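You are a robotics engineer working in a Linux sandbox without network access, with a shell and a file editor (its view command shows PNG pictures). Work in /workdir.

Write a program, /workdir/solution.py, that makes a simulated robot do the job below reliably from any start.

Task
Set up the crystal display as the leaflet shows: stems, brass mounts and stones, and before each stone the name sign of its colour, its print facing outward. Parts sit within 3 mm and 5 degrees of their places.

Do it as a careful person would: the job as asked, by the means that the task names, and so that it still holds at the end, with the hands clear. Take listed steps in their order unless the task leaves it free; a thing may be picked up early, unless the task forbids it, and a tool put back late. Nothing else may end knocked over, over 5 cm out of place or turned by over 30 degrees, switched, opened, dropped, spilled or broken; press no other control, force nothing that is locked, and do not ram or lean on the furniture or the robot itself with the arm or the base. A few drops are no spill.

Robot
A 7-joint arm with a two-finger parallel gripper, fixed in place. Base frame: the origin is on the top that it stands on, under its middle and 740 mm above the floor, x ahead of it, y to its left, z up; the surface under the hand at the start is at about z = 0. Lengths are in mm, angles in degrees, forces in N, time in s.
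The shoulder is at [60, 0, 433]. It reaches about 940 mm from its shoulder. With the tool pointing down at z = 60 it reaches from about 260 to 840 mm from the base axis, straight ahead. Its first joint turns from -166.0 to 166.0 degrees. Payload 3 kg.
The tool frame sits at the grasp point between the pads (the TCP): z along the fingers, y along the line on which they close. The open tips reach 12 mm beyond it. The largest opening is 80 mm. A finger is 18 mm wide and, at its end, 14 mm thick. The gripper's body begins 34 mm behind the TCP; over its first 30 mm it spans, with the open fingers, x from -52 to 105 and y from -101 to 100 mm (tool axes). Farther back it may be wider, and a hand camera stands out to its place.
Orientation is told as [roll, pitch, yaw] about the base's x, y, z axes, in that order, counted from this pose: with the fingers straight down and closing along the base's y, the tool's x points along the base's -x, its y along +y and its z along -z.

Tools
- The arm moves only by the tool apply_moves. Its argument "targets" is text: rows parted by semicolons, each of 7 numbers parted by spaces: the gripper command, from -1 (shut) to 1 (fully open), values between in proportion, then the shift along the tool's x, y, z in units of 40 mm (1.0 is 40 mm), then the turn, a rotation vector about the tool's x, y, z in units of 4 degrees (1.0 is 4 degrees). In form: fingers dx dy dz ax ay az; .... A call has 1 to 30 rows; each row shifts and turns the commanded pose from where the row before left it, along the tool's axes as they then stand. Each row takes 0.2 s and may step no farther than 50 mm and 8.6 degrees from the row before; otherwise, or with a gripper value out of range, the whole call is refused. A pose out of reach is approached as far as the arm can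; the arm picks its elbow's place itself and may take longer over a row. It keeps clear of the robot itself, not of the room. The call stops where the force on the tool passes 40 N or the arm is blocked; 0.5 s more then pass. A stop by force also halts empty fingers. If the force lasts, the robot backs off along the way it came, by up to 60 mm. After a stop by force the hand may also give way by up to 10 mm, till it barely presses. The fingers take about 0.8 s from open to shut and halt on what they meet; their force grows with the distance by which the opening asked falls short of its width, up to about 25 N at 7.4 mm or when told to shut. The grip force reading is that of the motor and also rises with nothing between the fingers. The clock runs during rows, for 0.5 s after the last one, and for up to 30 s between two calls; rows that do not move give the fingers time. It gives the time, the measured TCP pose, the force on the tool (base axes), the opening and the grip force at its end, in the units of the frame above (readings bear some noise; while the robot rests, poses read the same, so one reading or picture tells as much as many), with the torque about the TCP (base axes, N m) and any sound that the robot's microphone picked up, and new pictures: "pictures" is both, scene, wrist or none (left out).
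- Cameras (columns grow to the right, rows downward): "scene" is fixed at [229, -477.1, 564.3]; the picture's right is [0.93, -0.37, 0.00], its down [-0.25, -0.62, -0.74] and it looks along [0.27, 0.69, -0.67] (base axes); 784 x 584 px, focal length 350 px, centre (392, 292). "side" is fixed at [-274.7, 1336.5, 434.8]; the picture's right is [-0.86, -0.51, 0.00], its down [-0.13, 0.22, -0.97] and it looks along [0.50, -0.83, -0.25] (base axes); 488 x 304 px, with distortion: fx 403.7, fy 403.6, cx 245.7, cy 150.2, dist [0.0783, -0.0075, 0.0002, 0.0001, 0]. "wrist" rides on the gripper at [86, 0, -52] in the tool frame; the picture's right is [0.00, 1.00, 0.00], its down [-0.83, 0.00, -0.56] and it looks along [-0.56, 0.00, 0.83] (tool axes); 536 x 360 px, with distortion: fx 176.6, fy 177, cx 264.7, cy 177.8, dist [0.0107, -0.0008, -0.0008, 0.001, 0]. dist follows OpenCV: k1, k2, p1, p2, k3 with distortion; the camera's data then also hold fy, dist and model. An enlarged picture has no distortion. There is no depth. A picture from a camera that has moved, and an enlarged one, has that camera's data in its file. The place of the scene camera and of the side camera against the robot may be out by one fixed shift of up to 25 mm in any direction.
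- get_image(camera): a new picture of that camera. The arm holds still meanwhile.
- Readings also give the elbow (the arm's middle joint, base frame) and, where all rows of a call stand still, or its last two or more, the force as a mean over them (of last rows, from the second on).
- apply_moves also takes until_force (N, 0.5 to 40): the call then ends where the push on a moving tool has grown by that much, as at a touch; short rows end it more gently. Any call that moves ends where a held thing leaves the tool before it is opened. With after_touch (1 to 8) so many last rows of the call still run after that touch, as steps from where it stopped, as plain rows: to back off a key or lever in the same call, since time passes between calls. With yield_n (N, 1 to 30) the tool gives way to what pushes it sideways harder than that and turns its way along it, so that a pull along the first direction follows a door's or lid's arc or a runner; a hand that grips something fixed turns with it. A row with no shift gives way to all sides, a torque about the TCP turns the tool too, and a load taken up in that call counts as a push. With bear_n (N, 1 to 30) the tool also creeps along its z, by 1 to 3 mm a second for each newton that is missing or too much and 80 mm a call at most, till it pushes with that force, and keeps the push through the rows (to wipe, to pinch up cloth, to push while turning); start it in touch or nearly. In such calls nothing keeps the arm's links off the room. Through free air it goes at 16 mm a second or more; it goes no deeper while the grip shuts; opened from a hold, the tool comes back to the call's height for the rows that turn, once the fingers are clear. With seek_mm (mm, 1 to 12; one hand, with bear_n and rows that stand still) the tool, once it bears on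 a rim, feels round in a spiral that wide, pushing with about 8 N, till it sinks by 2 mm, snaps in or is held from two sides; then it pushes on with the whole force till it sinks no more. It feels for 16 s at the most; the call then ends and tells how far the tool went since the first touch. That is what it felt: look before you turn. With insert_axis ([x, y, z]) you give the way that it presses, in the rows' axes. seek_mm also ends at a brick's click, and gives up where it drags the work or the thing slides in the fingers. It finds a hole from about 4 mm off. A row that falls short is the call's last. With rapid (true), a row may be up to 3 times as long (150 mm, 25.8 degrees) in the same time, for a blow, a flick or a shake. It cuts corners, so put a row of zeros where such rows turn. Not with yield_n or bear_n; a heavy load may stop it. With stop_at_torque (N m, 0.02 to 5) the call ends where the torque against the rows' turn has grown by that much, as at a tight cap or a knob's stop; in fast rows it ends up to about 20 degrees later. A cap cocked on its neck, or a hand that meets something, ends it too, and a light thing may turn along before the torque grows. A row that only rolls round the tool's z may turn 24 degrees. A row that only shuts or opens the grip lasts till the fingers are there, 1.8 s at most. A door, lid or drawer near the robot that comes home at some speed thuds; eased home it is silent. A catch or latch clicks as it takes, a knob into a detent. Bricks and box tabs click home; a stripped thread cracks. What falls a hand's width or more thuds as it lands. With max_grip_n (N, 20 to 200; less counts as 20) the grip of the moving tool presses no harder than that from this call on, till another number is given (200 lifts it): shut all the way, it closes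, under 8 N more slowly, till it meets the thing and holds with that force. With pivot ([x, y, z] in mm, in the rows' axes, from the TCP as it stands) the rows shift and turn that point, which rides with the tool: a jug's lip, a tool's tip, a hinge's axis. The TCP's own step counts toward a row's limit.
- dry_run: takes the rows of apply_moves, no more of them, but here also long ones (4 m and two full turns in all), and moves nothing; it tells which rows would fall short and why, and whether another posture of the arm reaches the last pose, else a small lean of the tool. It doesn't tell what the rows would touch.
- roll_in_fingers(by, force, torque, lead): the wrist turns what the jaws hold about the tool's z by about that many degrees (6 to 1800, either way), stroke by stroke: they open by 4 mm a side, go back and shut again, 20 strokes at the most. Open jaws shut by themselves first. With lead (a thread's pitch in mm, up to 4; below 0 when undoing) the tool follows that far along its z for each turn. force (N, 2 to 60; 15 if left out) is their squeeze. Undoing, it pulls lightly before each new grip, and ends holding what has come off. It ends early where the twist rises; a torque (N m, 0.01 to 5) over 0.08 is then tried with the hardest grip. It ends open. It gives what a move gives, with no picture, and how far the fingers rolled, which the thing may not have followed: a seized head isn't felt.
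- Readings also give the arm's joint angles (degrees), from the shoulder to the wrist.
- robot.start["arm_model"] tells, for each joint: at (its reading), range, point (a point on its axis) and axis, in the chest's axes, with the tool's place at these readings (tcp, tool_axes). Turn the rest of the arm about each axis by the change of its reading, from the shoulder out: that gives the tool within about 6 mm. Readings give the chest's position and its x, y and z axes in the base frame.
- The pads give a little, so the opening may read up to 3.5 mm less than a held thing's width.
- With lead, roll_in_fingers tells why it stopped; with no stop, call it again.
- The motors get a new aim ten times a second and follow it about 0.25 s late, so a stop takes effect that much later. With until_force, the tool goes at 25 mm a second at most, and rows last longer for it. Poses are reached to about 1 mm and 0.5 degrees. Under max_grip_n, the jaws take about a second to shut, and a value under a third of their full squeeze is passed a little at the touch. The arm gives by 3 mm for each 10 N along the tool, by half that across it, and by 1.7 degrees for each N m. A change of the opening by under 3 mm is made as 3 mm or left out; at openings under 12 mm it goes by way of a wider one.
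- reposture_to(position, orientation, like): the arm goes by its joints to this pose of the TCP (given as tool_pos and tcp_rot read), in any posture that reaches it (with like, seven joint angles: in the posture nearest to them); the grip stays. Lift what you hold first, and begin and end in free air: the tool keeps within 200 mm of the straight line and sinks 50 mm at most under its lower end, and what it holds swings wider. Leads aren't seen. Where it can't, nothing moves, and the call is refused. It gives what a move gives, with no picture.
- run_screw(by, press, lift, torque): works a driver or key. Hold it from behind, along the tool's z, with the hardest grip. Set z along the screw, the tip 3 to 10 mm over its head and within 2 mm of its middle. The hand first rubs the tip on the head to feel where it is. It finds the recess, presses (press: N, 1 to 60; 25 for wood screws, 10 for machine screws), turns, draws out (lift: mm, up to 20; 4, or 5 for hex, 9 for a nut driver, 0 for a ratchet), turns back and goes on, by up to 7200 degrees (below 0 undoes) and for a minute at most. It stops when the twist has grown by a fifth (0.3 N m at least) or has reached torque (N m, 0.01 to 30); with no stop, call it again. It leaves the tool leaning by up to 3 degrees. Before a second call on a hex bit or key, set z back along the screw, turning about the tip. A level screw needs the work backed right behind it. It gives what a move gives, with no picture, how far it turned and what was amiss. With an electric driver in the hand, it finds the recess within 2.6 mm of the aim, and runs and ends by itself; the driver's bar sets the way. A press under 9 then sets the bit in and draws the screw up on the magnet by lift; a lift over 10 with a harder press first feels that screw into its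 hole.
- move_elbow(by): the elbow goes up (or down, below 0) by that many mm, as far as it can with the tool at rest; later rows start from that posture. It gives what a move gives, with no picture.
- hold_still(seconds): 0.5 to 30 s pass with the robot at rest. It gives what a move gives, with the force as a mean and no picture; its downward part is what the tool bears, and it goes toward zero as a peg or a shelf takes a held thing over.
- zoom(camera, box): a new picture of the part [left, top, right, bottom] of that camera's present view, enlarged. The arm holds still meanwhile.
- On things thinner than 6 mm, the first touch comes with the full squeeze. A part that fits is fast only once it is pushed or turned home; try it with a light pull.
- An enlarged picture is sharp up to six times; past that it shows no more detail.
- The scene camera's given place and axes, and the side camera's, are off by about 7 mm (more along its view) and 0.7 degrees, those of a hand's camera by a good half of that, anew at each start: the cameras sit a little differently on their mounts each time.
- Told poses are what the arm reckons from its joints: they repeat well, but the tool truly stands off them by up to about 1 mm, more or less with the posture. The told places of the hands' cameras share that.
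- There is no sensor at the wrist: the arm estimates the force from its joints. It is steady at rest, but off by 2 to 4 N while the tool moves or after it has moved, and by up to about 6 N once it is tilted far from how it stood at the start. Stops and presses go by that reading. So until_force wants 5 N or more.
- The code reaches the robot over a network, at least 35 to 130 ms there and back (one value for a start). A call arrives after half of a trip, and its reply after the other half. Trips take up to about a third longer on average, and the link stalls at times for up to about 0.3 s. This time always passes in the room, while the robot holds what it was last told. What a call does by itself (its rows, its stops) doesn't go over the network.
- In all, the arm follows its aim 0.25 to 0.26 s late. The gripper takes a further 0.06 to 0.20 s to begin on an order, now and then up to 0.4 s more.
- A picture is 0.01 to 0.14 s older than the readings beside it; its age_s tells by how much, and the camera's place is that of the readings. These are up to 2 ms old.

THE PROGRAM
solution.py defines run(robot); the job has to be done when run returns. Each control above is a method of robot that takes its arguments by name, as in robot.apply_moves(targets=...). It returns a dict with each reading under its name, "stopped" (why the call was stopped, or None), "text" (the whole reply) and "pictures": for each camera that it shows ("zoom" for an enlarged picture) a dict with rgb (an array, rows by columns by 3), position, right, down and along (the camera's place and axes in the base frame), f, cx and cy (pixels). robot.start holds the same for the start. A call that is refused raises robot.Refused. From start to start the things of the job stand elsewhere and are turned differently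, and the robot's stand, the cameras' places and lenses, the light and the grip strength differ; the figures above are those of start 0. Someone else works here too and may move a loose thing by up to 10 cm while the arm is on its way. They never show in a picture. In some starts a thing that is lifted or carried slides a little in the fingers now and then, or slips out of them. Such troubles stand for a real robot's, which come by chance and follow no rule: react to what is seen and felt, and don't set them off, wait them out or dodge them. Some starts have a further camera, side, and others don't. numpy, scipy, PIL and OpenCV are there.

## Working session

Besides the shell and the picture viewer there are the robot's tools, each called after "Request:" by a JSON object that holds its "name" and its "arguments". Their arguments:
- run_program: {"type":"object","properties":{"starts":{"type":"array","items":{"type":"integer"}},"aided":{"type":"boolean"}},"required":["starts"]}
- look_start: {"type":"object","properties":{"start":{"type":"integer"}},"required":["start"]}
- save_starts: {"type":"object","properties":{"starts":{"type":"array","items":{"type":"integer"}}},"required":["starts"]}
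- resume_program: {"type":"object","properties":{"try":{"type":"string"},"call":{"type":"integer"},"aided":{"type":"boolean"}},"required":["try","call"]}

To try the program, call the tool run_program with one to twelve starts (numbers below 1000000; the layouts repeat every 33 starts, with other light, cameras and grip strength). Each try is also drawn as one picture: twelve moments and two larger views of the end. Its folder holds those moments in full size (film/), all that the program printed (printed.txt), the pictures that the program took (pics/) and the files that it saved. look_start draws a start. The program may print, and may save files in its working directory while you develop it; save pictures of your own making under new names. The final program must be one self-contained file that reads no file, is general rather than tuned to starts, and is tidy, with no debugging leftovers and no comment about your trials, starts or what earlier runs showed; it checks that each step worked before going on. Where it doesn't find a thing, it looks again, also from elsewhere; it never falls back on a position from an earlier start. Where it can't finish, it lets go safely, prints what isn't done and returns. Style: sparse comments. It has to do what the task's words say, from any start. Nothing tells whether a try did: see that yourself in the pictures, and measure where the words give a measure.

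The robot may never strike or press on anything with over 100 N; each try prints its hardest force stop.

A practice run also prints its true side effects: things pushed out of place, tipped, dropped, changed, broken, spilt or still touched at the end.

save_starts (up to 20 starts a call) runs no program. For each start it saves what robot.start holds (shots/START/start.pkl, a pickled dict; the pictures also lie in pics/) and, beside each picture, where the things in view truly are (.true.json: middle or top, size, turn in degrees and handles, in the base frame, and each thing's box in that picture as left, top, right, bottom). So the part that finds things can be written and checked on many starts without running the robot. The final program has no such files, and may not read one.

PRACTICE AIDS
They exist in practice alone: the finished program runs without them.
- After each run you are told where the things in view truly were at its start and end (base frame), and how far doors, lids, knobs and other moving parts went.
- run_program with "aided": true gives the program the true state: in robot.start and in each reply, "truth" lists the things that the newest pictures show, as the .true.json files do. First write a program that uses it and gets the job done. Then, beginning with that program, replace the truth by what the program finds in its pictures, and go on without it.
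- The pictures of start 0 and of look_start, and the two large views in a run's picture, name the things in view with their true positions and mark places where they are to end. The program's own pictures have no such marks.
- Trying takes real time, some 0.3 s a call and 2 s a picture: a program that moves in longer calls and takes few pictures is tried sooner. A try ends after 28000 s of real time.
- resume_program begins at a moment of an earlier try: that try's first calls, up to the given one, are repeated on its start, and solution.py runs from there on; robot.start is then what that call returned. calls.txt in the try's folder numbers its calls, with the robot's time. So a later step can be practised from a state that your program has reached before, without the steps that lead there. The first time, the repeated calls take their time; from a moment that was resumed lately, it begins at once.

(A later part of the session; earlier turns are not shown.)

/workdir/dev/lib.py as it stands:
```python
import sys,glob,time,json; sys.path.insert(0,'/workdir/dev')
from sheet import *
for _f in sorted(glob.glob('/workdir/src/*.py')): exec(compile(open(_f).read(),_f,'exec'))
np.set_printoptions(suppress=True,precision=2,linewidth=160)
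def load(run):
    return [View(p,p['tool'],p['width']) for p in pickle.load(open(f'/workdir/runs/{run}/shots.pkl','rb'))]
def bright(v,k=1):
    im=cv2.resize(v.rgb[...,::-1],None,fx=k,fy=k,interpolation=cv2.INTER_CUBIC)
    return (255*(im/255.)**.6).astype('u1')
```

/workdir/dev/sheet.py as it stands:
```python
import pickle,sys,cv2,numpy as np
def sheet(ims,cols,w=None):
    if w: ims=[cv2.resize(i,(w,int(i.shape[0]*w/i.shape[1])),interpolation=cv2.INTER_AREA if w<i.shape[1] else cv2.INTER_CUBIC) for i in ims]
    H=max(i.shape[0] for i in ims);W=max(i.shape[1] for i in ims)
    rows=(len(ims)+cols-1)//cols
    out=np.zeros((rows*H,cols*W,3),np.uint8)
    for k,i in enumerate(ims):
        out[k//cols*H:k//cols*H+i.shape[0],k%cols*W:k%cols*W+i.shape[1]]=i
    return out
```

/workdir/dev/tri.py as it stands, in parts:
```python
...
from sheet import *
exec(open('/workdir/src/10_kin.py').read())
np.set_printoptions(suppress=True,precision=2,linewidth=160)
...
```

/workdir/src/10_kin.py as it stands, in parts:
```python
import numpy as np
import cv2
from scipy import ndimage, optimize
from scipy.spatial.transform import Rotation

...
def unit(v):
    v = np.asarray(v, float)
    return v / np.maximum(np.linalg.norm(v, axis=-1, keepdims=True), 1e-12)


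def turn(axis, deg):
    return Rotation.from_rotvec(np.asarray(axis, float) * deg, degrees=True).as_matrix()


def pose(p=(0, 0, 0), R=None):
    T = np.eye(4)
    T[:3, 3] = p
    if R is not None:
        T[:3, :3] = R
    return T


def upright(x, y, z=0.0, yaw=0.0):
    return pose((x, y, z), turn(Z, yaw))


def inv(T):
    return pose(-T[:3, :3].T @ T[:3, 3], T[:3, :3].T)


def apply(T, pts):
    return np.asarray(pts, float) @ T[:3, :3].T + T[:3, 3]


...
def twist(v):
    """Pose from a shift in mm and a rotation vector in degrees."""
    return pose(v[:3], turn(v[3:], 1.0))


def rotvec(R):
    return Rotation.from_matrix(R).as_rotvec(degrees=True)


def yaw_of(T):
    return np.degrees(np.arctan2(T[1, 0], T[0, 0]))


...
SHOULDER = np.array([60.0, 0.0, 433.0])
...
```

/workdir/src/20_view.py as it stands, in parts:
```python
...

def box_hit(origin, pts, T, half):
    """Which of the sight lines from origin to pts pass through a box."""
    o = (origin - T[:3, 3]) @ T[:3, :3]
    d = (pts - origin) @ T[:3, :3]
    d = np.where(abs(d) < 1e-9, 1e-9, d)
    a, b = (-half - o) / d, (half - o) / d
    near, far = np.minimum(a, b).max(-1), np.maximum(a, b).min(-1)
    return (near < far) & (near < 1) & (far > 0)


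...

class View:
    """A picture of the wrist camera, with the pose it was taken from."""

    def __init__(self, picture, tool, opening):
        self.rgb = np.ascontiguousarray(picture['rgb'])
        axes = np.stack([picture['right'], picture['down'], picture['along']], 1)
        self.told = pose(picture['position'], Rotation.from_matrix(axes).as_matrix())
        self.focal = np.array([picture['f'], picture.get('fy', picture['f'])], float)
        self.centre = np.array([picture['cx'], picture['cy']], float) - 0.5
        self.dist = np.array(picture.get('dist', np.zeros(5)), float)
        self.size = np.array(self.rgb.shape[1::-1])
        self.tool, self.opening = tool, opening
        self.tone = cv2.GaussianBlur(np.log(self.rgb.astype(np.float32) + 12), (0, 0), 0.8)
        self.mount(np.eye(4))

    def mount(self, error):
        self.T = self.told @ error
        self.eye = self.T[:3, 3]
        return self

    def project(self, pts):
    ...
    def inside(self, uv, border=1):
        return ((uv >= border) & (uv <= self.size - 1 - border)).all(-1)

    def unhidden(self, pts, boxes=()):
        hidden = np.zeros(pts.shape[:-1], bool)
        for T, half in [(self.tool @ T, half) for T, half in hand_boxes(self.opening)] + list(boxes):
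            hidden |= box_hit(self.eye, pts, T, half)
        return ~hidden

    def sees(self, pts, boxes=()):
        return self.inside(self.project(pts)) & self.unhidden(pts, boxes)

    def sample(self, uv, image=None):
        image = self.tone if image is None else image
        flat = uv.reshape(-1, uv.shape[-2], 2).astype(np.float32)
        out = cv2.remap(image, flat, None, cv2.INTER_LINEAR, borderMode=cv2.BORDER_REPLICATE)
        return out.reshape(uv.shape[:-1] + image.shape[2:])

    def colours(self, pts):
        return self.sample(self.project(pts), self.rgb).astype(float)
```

View /workdir/dev/a.png

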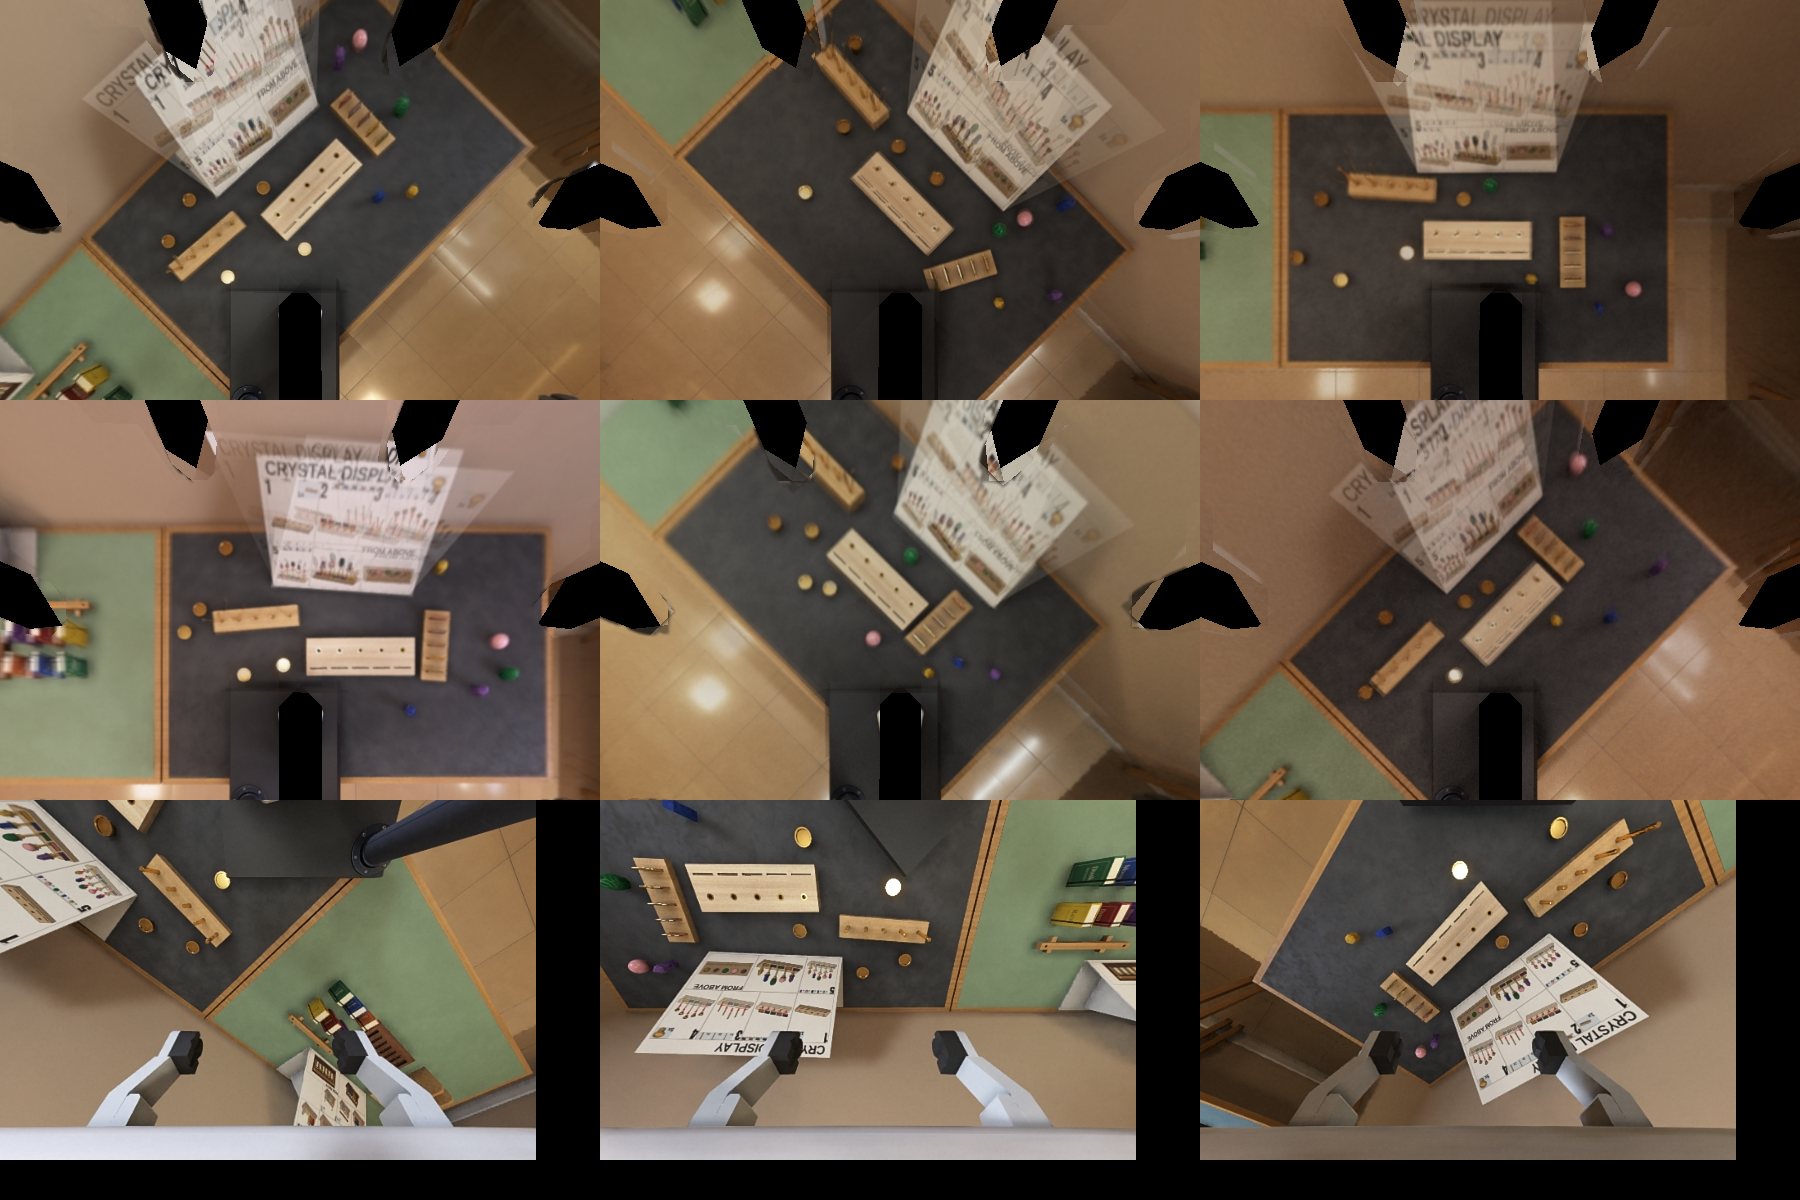

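```bash
cd /workdir
python3 - <<'E'
import re
s=open('/workdir/src/20_view.py').read()
a=s.index('def box_hit');b=s.index('class View')
s=s[:a]+'''class Block(NamedTuple):
    """A box, or a cylinder about its z, by its pose and half sizes."""
    T: np.ndarray
    half: np.ndarray
    round: bool = False

    def moved(self, T):
        return self._replace(T=T @ self.T)

    def grown(self, by):
        return self._replace(half=self.half + by)

    def distance(self, pts):
        c = abs((pts - self.T[:3, 3]) @ self.T[:3, :3])
        if self.round:
            out = np.stack([np.hypot(c[..., 0], c[..., 1]), c[..., 2]], -1) - self.half[1:]
        else:
            out = c - self.half
        return np.sqrt((np.maximum(out, 0) ** 2).sum(-1)) + np.minimum(out.max(-1), 0)

    def hides(self, eye, pts):
        o = (eye - self.T[:3, 3]) @ self.T[:3, :3]
        d = (pts - eye) @ self.T[:3, :3]
        d = np.where(abs(d) < 1e-9, 1e-9, d)
        a, b = (-self.half - o) / d, (self.half - o) / d
        near, far = np.minimum(a, b).max(-1), np.maximum(a, b).min(-1)
        if self.round:
            dd = (d[..., :2] ** 2).sum(-1)
            mid = -(d[..., :2] @ o[:2]) / dd
            span = np.sqrt(np.maximum(mid ** 2 - (o[:2] @ o[:2] - self.half[0] ** 2) / dd, 0))
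            near, far = np.maximum(near, mid - span), np.minimum(far, mid + span)
        return (near < far) & (near < 1) & (far > 0)


def box(low, high):
    low, high = np.array(low, float), np.array(high, float)
    return Block(pose((low + high) / 2), (high - low) / 2)


def drum(radius, low, high, x=0.0, y=0.0):
    return Block(pose((x, y, (low + high) / 2)), np.array([radius, radius, (high - low) / 2]), True)


def hand_blocks(opening):
    blocks = [box((-23, -104, -100), (23, 104, -32))]
    for s in (-1, 1):
        blocks.append(Block(pose((0, s * (opening / 2 + 7.5), 2.5)), np.array([10.0, 8, 10])))
        blocks.append(Block(pose((0, s * (opening / 2 + 16), -21)), np.array([11.5, 12, 14])))
    return blocks


'''+s[b:]
s=s.replace('''        self.tone = cv2.GaussianBlur(np.log(self.rgb.astype(np.float32) + 12), (0, 0), 0.8)
''','''        self.smooth = cv2.GaussianBlur(self.rgb.astype(np.float32), (0, 0), 0.7)
''')
a=s.index('    def unhidden');b=s.index('        flat = uv')
s=s[:a]+'''    def sees(self, pts, blocks=()):
        seen = self.inside(self.project(pts), 2)
        for block in [b.moved(self.tool) for b in hand_blocks(self.opening)] + list(blocks):
            seen &= ~block.hides(self.eye, pts)
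        return seen

    def sample(self, uv, image=None):
        image = self.smooth if image is None else image
'''+s[b:]
s=s.replace("return self.sample(self.project(pts), self.rgb).astype(float)","return self.sample(self.project(pts))")
open('/workdir/src/20_view.py','w').write(s)
s=open('/workdir/src/10_kin.py').read()
s=s.replace('''import numpy as np
import cv2
from scipy import ndimage, optimize
''','''from typing import NamedTuple

import cv2
import numpy as np
from scipy import ndimage, optimize
from scipy.spatial import ConvexHull
''')
open('/workdir/src/10_kin.py','w').write(s)
E
cat > src/30_shapes.py <<'E'


# ---------------------------------------------------------------- shapes

def ring(radius, z, sides=48, x=0.0, y=0.0, phase=0.0):
    a = np.radians(phase + np.arange(sides) * 360 / sides)
    return np.stack([x + radius * np.cos(a), y + radius * np.sin(a), np.full(sides, float(z))], 1)


def lathe(profile, sides=48, phase=0.0):
    return np.concatenate([ring(r, z, sides if r else 1, phase=phase) for r, z in profile])


def frame(x0, x1, y0, y1, z):
    return np.array([[x0, y0, z], [x1, y0, z], [x1, y1, z], [x0, y1, z]], float)


def corners(block):
    x, y, z = block.half
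    return apply(block.T, np.concatenate([frame(-x, x, -y, y, -z), frame(-x, x, -y, y, z)]))


class Shape:
    """Convex bodies and loops drawn on upward faces, with the blocks that enclose them."""

    def __init__(self, bodies, blocks, loops=(), crease=0.5):
        self.bodies, self.blocks = bodies, blocks
        edges = []
        for points in bodies:
            hull = ConvexHull(points)
            face, side = np.nonzero(hull.neighbors > np.arange(len(hull.simplices))[:, None])
            n1, n2 = hull.equations[face, :3], hull.equations[hull.neighbors[face, side], :3]
            a, b = (points[hull.simplices[face, (side + k) % 3]] for k in (1, 2))
            fold = (n1 * n2).sum(1)
            edges.append(np.c_[a, b, n1, n2, crease * (fold < 0.93)][fold < 0.99999])
        for loop in loops:
            edges.append(np.c_[loop, np.roll(loop, 1, 0), np.tile([0, 0, 1, 0, 0, 1, 1], (len(loop), 1))])
        self.edges = np.concatenate(edges)
        self.points = np.concatenate(bodies)
        self.middle = (self.points.min(0) + self.points.max(0)) / 2
        self.radius = np.linalg.norm(self.points - self.middle, axis=1).max()

    def outline(self, eye, spacing):
        """Points, directions and weights of the edges seen from eye (all in the shape's frame)."""
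        e = self.edges
        front = [((eye - e[:, :3]) * e[:, k:k + 3]).sum(1) > 0 for k in (6, 9)]
        worth = np.where(front[0] != front[1], 1.0, (front[0] & front[1]) * e[:, 12])
        e, worth = e[worth > 0], worth[worth > 0]
        count = np.ceil(np.linalg.norm(e[:, 3:6] - e[:, :3], axis=1) / spacing).astype(int)
        part = np.concatenate([(np.arange(n) + 0.5) / n for n in count])
        e, worth, count = (np.repeat(v, count, 0) for v in (e, worth, count))
        run = e[:, 3:6] - e[:, :3]
        pts = e[:, :3] + part[:, None] * run
        way = unit(np.where(e[:, 12:] > 0, run, np.cross(e[:, 6:9] + e[:, 9:12], eye - pts)))
        weight = worth * np.linalg.norm(np.cross(way, unit(eye - pts)), axis=1) * abs((run * way).sum(1)) / count
        keep = weight > 0.02
        if len(self.bodies) > 1:
            for block in self.blocks:
                keep &= ~block.grown(-0.3).hides(eye, pts)
        return pts[keep], way[keep], weight[keep]


def slab(length, width, height, loops=()):
    block = box((-width / 2, -length / 2, 0), (width / 2, length / 2, height))
    return Shape([corners(block)], [block], loops)


# The base's frame: x from its front to its back, y to the left, origin under the middle.
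BASE_TOP = 34.0
HOLE_X, SLOT_X = 16.0, -40.0
PLACES = 62.0 * np.arange(2, -3, -1)
BASE = slab(322, 110, BASE_TOP,
            [ring(r, BASE_TOP, 24, HOLE_X, y) for y in PLACES for r in (5.5, 9.5)]
            + [frame(SLOT_X - 2.5, SLOT_X + 2.5, y - 25.5, y + 25.5, BASE_TOP) for y in PLACES])
STEM_RACK = slab(250, 60, 40)
SIGN_RACK = slab(70, 210, 20)

SHEET_WIDTH, SHEET_HEIGHT, SHEET_LEAN = 432.0, 308.0, 30.0
SHEET = pose(R=turn(Y, SHEET_LEAN - 90))
LEAFLET = Shape([apply(SHEET, corners(box((0, -SHEET_WIDTH / 2, -1), (SHEET_HEIGHT, SHEET_WIDTH / 2, 0))))],
                [box((0, -SHEET_WIDTH / 2, -120), (SHEET_HEIGHT, SHEET_WIDTH / 2, 0)).moved(SHEET)])

PLATE = box((-200, -135, 70), (150, 215, 100))
STAND = [PLATE, drum(110, 0, 70), drum(35, 100, 1500, -172, 170), drum(75, 100, 245, 60),
         box((-100, -98, 100), (60, 98, 240))]
E
cat > src/40_fit.py <<'E'


# ---------------------------------------------------------------- fitting shapes to edges

FREE = np.eye(6)


class Edges:
    """The visible edges of a shape in one view."""

    def __init__(self, shape, T, view, blocks=()):
        eye = apply(inv(T), view.eye)
        spacing = max(shape.radius / 40, 4 * np.linalg.norm(eye - shape.middle) / view.focal[0])
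        own, way, weight = shape.outline(eye, spacing)
        pts = apply(T, own)
        keep = view.sees(pts, blocks) & (pts[:, 2] > -1)
        self.view, self.own, self.weight, pts = view, own[keep], weight[keep], pts[keep]
        self.whole = weight.sum()
        self.uv = view.project(pts)
        self.along = unit(view.project(apply(T, self.own + 0.05 * way[keep])) - self.uv)
        self.normal = self.along[:, ::-1] * [1, -1]
        slope = np.stack([((view.project(pts + 0.05 * T[:3, k]) - self.uv) * self.normal).sum(1) / 0.05
                          for k in range(3)], 1)
        self.jacobian = np.c_[slope, np.radians(np.cross(self.own, slope))]

    def contrast(self, step, count):
        """Edge strength across each edge point, at steps from -count to count."""
        across = np.arange(-count - 1, count + 2)[:, None] * step * self.normal[:, None] + self.uv[:, None]
        colour = sum(self.view.sample(across + t * self.along[:, None]) for t in (-1.5, 0, 1.5)) / 3
        level = ndimage.uniform_filter1d(np.linalg.norm(colour, axis=-1), 11, mode='nearest')
        return np.linalg.norm(colour[:, 2:] - colour[:, :-2], axis=-1) / (level[:, 1:-1] + 40)

    def offsets(self, reach):
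        """Offset in pixels to the best edge within reach, and its strength from 0 to 1."""
        count = int(np.ceil(reach)) + 1
        g = self.contrast(1.0, count)
        mid = g[:, 1:-1]
        peaks = np.where((mid >= g[:, :-2]) & (mid > g[:, 2:]), strength(mid), 0)
        k = (peaks * np.exp(-0.5 * (np.arange(1 - count, count) / reach) ** 2)).argmax(1)
        i = np.arange(len(g))
        a, b, c = g[i, k], g[i, k + 1], g[i, k + 2]
        return k + 1 - count + np.clip(0.5 * (a - c) / np.minimum(a - 2 * b + c, -1e-6), -0.5, 0.5), peaks[i, k]


def strength(contrast):
    return contrast ** 2 / (contrast ** 2 + 0.07 ** 2)


class Fit(NamedTuple):
    T: np.ndarray
    score: float
    seen: float


def edges_in(shape, T, views, blocks):
    return [e for e in (Edges(shape, T, v, blocks) for v in views) if len(e.uv) > 3]


def search(edges, ways, spread, rng):
    """The step within the spread that lays the most edge points on edges."""
    tables, slopes = [], []
    for e in edges:
        J = e.jacobian @ ways.T
        step = max(1.0, np.linalg.norm(J * spread, axis=1).max() * 1.3 / 24)
        table = ndimage.gaussian_filter1d(strength(e.contrast(step, 24)), 0.7)
        tables.append((table - 0.5 * table.mean(1, keepdims=True)) * e.weight[:, None])
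        slopes.append(J / step)
    every = max(1, sum(map(len, tables)) // 350)
    table, J = np.concatenate(tables)[::every], np.concatenate(slopes)[::every]
    table = table / np.concatenate([e.weight for e in edges])[::every].sum()
    steps = np.r_[np.zeros((1, len(spread))), rng.uniform(-1, 1, (400 * len(spread), len(spread)))]
    for k in range(5):
        at = np.clip(np.rint(steps * spread @ J.T).astype(int) + 24, 0, 48)
        score = table[np.arange(len(table)), at].sum(1) - 0.02 * (steps ** 2).mean(1)
        best = steps[np.argsort(-score)[:max(3, 24 >> k)]]
        near = np.repeat(best, 360 // len(best), 0)
        steps = np.r_[best, np.clip(near + rng.normal(0, 0.2 * 0.55 ** k, near.shape), -1.1, 1.1)]
    return best[0] * spread


def fit(shape, T, views, ways, spread, blocks=(), trust=None):
    """Moves a shape along the given twists, by up to about the spread, onto the edges in the views."""
    ways, spread = np.array(ways, float), np.array(spread, float)
    stiff = 1 / np.array(spread if trust is None else trust, float) ** 2
    rng, total = np.random.default_rng(0), np.zeros(len(spread))
    for scale in (1, 0.3, 0.1):
        edges = edges_in(shape, T, views, blocks)
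        if not edges or max(abs(e.jacobian @ ways.T * spread * scale).max() for e in edges) < 2.5:
            break
        step = search(edges, ways, spread * scale, rng)
        T, total = T @ twist(step @ ways), total + step
    for reach in (3.0, 2.0, 1.5, 1.5):
        edges = edges_in(shape, T, views, blocks)
        if not edges:
            return Fit(T, 0.0, 0.0)
        J = np.concatenate([e.jacobian for e in edges]) @ ways.T
        weight = np.concatenate([e.weight for e in edges])
        off, sure = np.concatenate([e.offsets(reach) for e in edges], 1)
        step = np.zeros(len(spread))
        for _ in range(3):
            w = weight / weight.mean() * sure / (1 + ((off - J @ step) / (0.4 * reach)) ** 2) / 4
            step = np.linalg.solve(J.T * w @ J + np.diag(stiff), J.T * w @ off - stiff * total)
        T, total = T @ twist(step @ ways), total + step
    score = weight @ (sure * np.exp(-0.5 * ((off - J @ step) / 1.2) ** 2)) / weight.sum()
    return Fit(T, score, weight.sum() / np.mean([e.whole for e in edges]))


def calibrate(views, poses, error, blocks):
    """The camera's error on its mount and the base's pose, from views in which the base was fitted."""
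    terms = []
    for view, T in zip(views, poses):
        e = Edges(BASE, T, view, blocks)
        off, sure = e.offsets(1.5)
        terms.append((e, e.uv + off[:, None] * e.normal, np.sqrt(sure * e.weight / e.weight.mean())))
    start = upright(*poses[0][:3, 3], yaw_of(poses[0]))

    def residuals(v):
        out = [v[:3] / 6, v[3:6] / 0.8, v[10:] / 0.4]
        for (e, uv, w), slack in zip(terms, v[10:].reshape(-1, 3)):
            pts = apply(start @ upright(*v[6:10]), e.own) + slack
            miss = ((e.view.mount(twist(v[:6])).project(pts) - uv) * e.normal).sum(1)
            out.append(0.4 * w * np.arctan(miss))
        return np.concatenate(out)

    v = np.r_[error[:3, 3], rotvec(error[:3, :3]), np.zeros(4 + 3 * len(views))]
    for (e, _, _), T, k in zip(terms, poses, range(10, len(v), 3)):
        v[k:k + 3] = T[:3, 3] - start[:3, 3]
    v = optimize.least_squares(residuals, v, method='lm', max_nfev=3000).x
    for view in views:
        view.mount(twist(v[:6]))
    return twist(v[:6]), start @ upright(*v[6:10])
E
cat > src/45_layout.py <<'E'


# ---------------------------------------------------------------- the layout of the table

CELL = 3.0


def level_grid(T, x_range, y_range, z, cell=CELL):
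    x, y = np.meshgrid(np.arange(*x_range, cell), np.arange(*y_range, cell), indexing='ij')
    return apply(T, np.stack([x, y, np.full(x.shape, float(z))], -1))


def mosaic(views, pts, blocks):
    """Colours of a grid of points, mostly from the nearest view, and which of them were seen."""
    total, weight = np.zeros(pts.shape), np.zeros(pts.shape[:2])
    for view in views:
        w = view.sees(pts, blocks) * (500 / np.linalg.norm(pts - view.eye, axis=-1)) ** 10
        total += w[..., None] * view.colours(pts)
        weight += w
    return total / np.maximum(weight, 1e-12)[..., None], weight > 0


def mat_colour(rgb):
    """The colour of the dark, grey mat among some pixels."""
    rgb = rgb.reshape(-1, 3)
    dark = rgb[rgb.max(1) <= np.percentile(rgb.max(1), 45)]
    spread = np.ptp(dark, axis=1) / (dark.max(1) + 10)
    return np.median(dark[spread <= np.percentile(spread, 60)], 0)


def stands_out(rgb, mat):
    """0 on the mat, 1 where a pixel is brighter or more coloured than it."""
    level = np.log((rgb + 8) / (mat + 8))
    return np.clip(np.maximum((level.max(-1) - 0.35) / 0.35, (np.ptp(level, axis=-1) - 0.22) / 0.2), 0, 1)


def find_table(views):
    """Pose of the mat's middle (x toward the wall), its half sizes and its colour."""
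    pts = level_grid(np.eye(4), (-400, 1150), (-1050, 1050), 0, 4.0)
    rgb, seen = mosaic(views, pts, [b.grown(12) for b in STAND])
    near = seen & (np.linalg.norm(pts[..., :2] - SHOULDER[:2], axis=-1) < 480)
    mat = mat_colour(rgb[near])
    dark = ndimage.binary_opening(seen & (stands_out(rgb, mat) < 0.5), iterations=2)
    labels, count = ndimage.label(dark)
    share = ndimage.sum(near, labels, np.arange(1, count + 1))
    xy = pts[np.isin(labels, 1 + np.nonzero(share > 0.12 * share.max())[0])][::3, :2]
    best = None
    for yaw in np.arange(-90, 90, 0.5):
        low, high = np.percentile(xy @ turn(Z, yaw)[:2, :2], [0.1, 99.9], axis=0)
        size = high - low
        if size[0] < size[1] and (best is None or size.prod() < best[0]):
            best = size.prod(), yaw, (low + high) / 2, size / 2
    _, yaw, middle, half = best
    T = upright(0, 0, 0, yaw) @ upright(*middle, 0, 0 if middle[0] > 0 else 180)
    return T, half, mat


def rectangles(views, table, half, mat, shape, blocks, count=3):
    """Likely poses of a wooden block that stands on the mat, best first."""
    sx, sy, sz = shape.blocks[0].half
    pts = level_grid(table, (-half[0], half[0]), (-half[1], half[1]), 2 * sz, 4.0)
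    rgb, seen = mosaic(views, pts, blocks)
    image = np.where(seen, stands_out(rgb, mat), 0.3).astype(np.float32)
    n = int(np.hypot(sx, sy) / 4) + 6
    x, y = np.meshgrid(*[np.arange(-n, n + 1) * 4.0] * 2, indexing='ij')
    scores, yaws = [], np.arange(-90, 90, 3)
    for yaw in yaws:
        c, s = np.cos(np.radians(yaw)), np.sin(np.radians(yaw))
        out = np.maximum(abs(c * x + s * y) - sx, abs(c * y - s * x) - sy)
        inner, border = (out < -2) & (out > -22), (out > 5) & (out < 18)
        scores.append(cv2.filter2D(image, -1, (inner / inner.sum() - border / border.sum()).astype(np.float32)))
    top, which = np.max(scores, 0), np.argmax(scores, 0)
    found = []
    for _ in range(count):
        i = np.unravel_index(top.argmax(), top.shape)
        found.append(upright(*pts[i][:2], 0, yaw_of(table) + yaws[which[i]]))
        top[np.linalg.norm(pts - pts[i], axis=-1) < 50] = -1
    return found


LEVEL = FREE[[0, 1, 5]]


def find_block(views, table, half, mat, shape, blocks, turns=(0,)):
    fits = [fit(shape, T @ upright(0, 0, 0, t), views, LEVEL, (12, 12, 4), blocks)
            for T in rectangles(views, table, half, mat, shape, blocks) for t in turns]
    return max(fits, key=lambda f: f.score * min(1, f.seen))


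def find_leaflet(views, table, half, mat):
    """The leaflet's pose, from the bright stretch of its lower edge."""
    pts = level_grid(table, (-half[0], half[0]), (-half[1], half[1]), 0, 4.0)
    rgb, seen = mosaic(views, pts, STAND)
    level = np.log((rgb + 8) / (mat + 8))
    paper = (seen * np.clip((level.min(-1) - 0.4) / 0.3, 0, 1) * np.clip((0.55 - np.ptp(level, axis=-1)) / 0.2, 0, 1))
    x, y = np.meshgrid(*[np.arange(-70, 71) * 4.0] * 2, indexing='ij')
    found = []
    for yaw in range(-21, 22, 3):
        c, s = np.cos(np.radians(yaw)), np.sin(np.radians(yaw))
        deep, aside = c * x + s * y, abs(c * y - s * x) - SHEET_WIDTH / 2
        inner = (deep > 2) & (deep < 150) & (aside < -0.3 * deep)
        border = (deep < -2) & (deep > -30) & (aside < 0)
        ends = (abs(deep) < 20) & (aside > 8) & (aside < 40)
        kernel = inner / inner.sum() - 0.6 * border / border.sum() - 0.3 * ends / ends.sum()
        score = cv2.filter2D(paper.astype(np.float32), -1, kernel.astype(np.float32))
        i = np.unravel_index(score.argmax(), score.shape)
        found.append((score[i], upright(*pts[i][:2], 0, yaw_of(table) + yaw)))
    found.sort(key=lambda f: -f[0])
    return max((fit(LEAFLET, T, views, LEVEL, (15, 25, 4), STAND) for _, T in found[:2]), key=lambda f: f.score)
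E
cat >> dev/lib.py <<'E'
def draw(im,v,shape,T,k=1,col=(0,255,0),blocks=()):
    e=Edges(shape,T,v,blocks)
    for u in e.uv: cv2.circle(im,tuple(np.round(((u+.5)*k-.5)*16).astype(int)),8*(k>1)+4,col,-1,cv2.LINE_AA,4)
E
python3 - <<'E'
exec(open('/workdir/dev/lib.py').read())
ims=[]
for s in (12,14,8,9,7,17):
    V=load(f'006_start{s}')[:5];t=time.time()
    table,half,mat=find_table(V)
    L=find_leaflet(V,table,half,mat)
    bl=STAND+[b.moved(L.T).grown(3) for b in LEAFLET.blocks]
    out=[(LEAFLET,L)]
    for sh,tu in ((BASE,(0,180)),(STEM_RACK,(0,)),(SIGN_RACK,(0,))):
        f=find_block(V,table,half,mat,sh,bl,tu);out.append((sh,f));bl=bl+[b.moved(f.T).grown(3) for b in sh.blocks]
    print(s,'%.1fs'%(time.time()-t),table[:2,3],round(yaw_of(table),1),half,mat,*['\n   %s %.1f sc %.2f seen %.1f'%((inv(table)@f.T)[:2,3],yaw_of(inv(table)@f.T),f.score,f.seen) for _,f in out])
    v=V[2];im=bright(v,2)
    for sh,f in out: draw(im,v,sh,f.T,2)
    ims.append(im[:520])
cv2.imwrite('dev/a.png',sheet(ims[:4],2,900))
E
```

```text
12 3.9s [434.53 -27.47] 45.0 [371.27 571.34] [60.75 59.79 58.94] 
   [178.26  -3.82] -0.5 sc 0.52 seen 2.7 
   [-6.88 -1.56] 0.1 sc 0.68 seen 3.5 
   [ 93.81 337.93] -4.5 sc 0.70 seen 3.1 
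   [  30.07 -257.09] -1.4 sc 0.66 seen 3.8
14 3.6s [398. -12.] -45.0 [376.18 577.  ] [46.2  42.34 39.11] 
   [197.16 -16.09] -1.2 sc 0.63 seen 2.7 
   [-9.4  -2.85] -0.4 sc 0.65 seen 3.5 
   [ 382.58 -361.35] -0.5 sc 0.20 seen 2.5 
   [ -29.94 -267.35] -28.5 sc 0.60 seen 2.7
8 3.6s [290.  70.] 0.0 [378. 576.] [44.64 39.82 36.89] 
   [201.05 -24.44] 0.0 sc 0.73 seen 2.8 
   [-9.49 -0.94] -0.2 sc 0.63 seen 3.3 
   [ 381.86 -370.11] 0.3 sc 0.16 seen 2.6 
   [ -44.49 -290.4 ] 0.5 sc 0.66 seen 3.1
9 3.6s [ 238.01 -180.  ] 0.0 [373.99 574.  ] [69.   63.21 65.45] 
   [194.49  52.54] -2.3 sc 0.53 seen 2.9 
   [-5.44  1.48] 0.1 sc 0.64 seen 3.1 
   [106.12 311.23] 4.8 sc 0.73 seen 3.4 
   [  27.32 -226.81] -3.8 sc 0.74 seen 2.9
7 3.5s [462.32  60.78] -44.5 [372.3  570.46] [54.27 53.18 51.39] 
   [185.29 -88.64] -1.0 sc 0.50 seen 2.7 
   [-3.83  1.78] 0.2 sc 0.50 seen 3.6 
   [ 379.81 -428.68] -0.5 sc 0.16 seen 2.5 
   [  32.77 -215.35] -1.3 sc 0.65 seen 3.8
17 3.4s [367.82 -26.18] 45.0 [373.1  574.17] [52.25 45.3  43.09] 
   [ 170.66 -123.63] 2.4 sc 0.53 seen 2.9 
   [-9.81  3.19] 0.3 sc 0.48 seen 3.6 
   [114.86 315.52] 0.0 sc 0.65 seen 2.9 
   [  41.62 -224.9 ] 1.3 sc 0.63 seen 3.9
```

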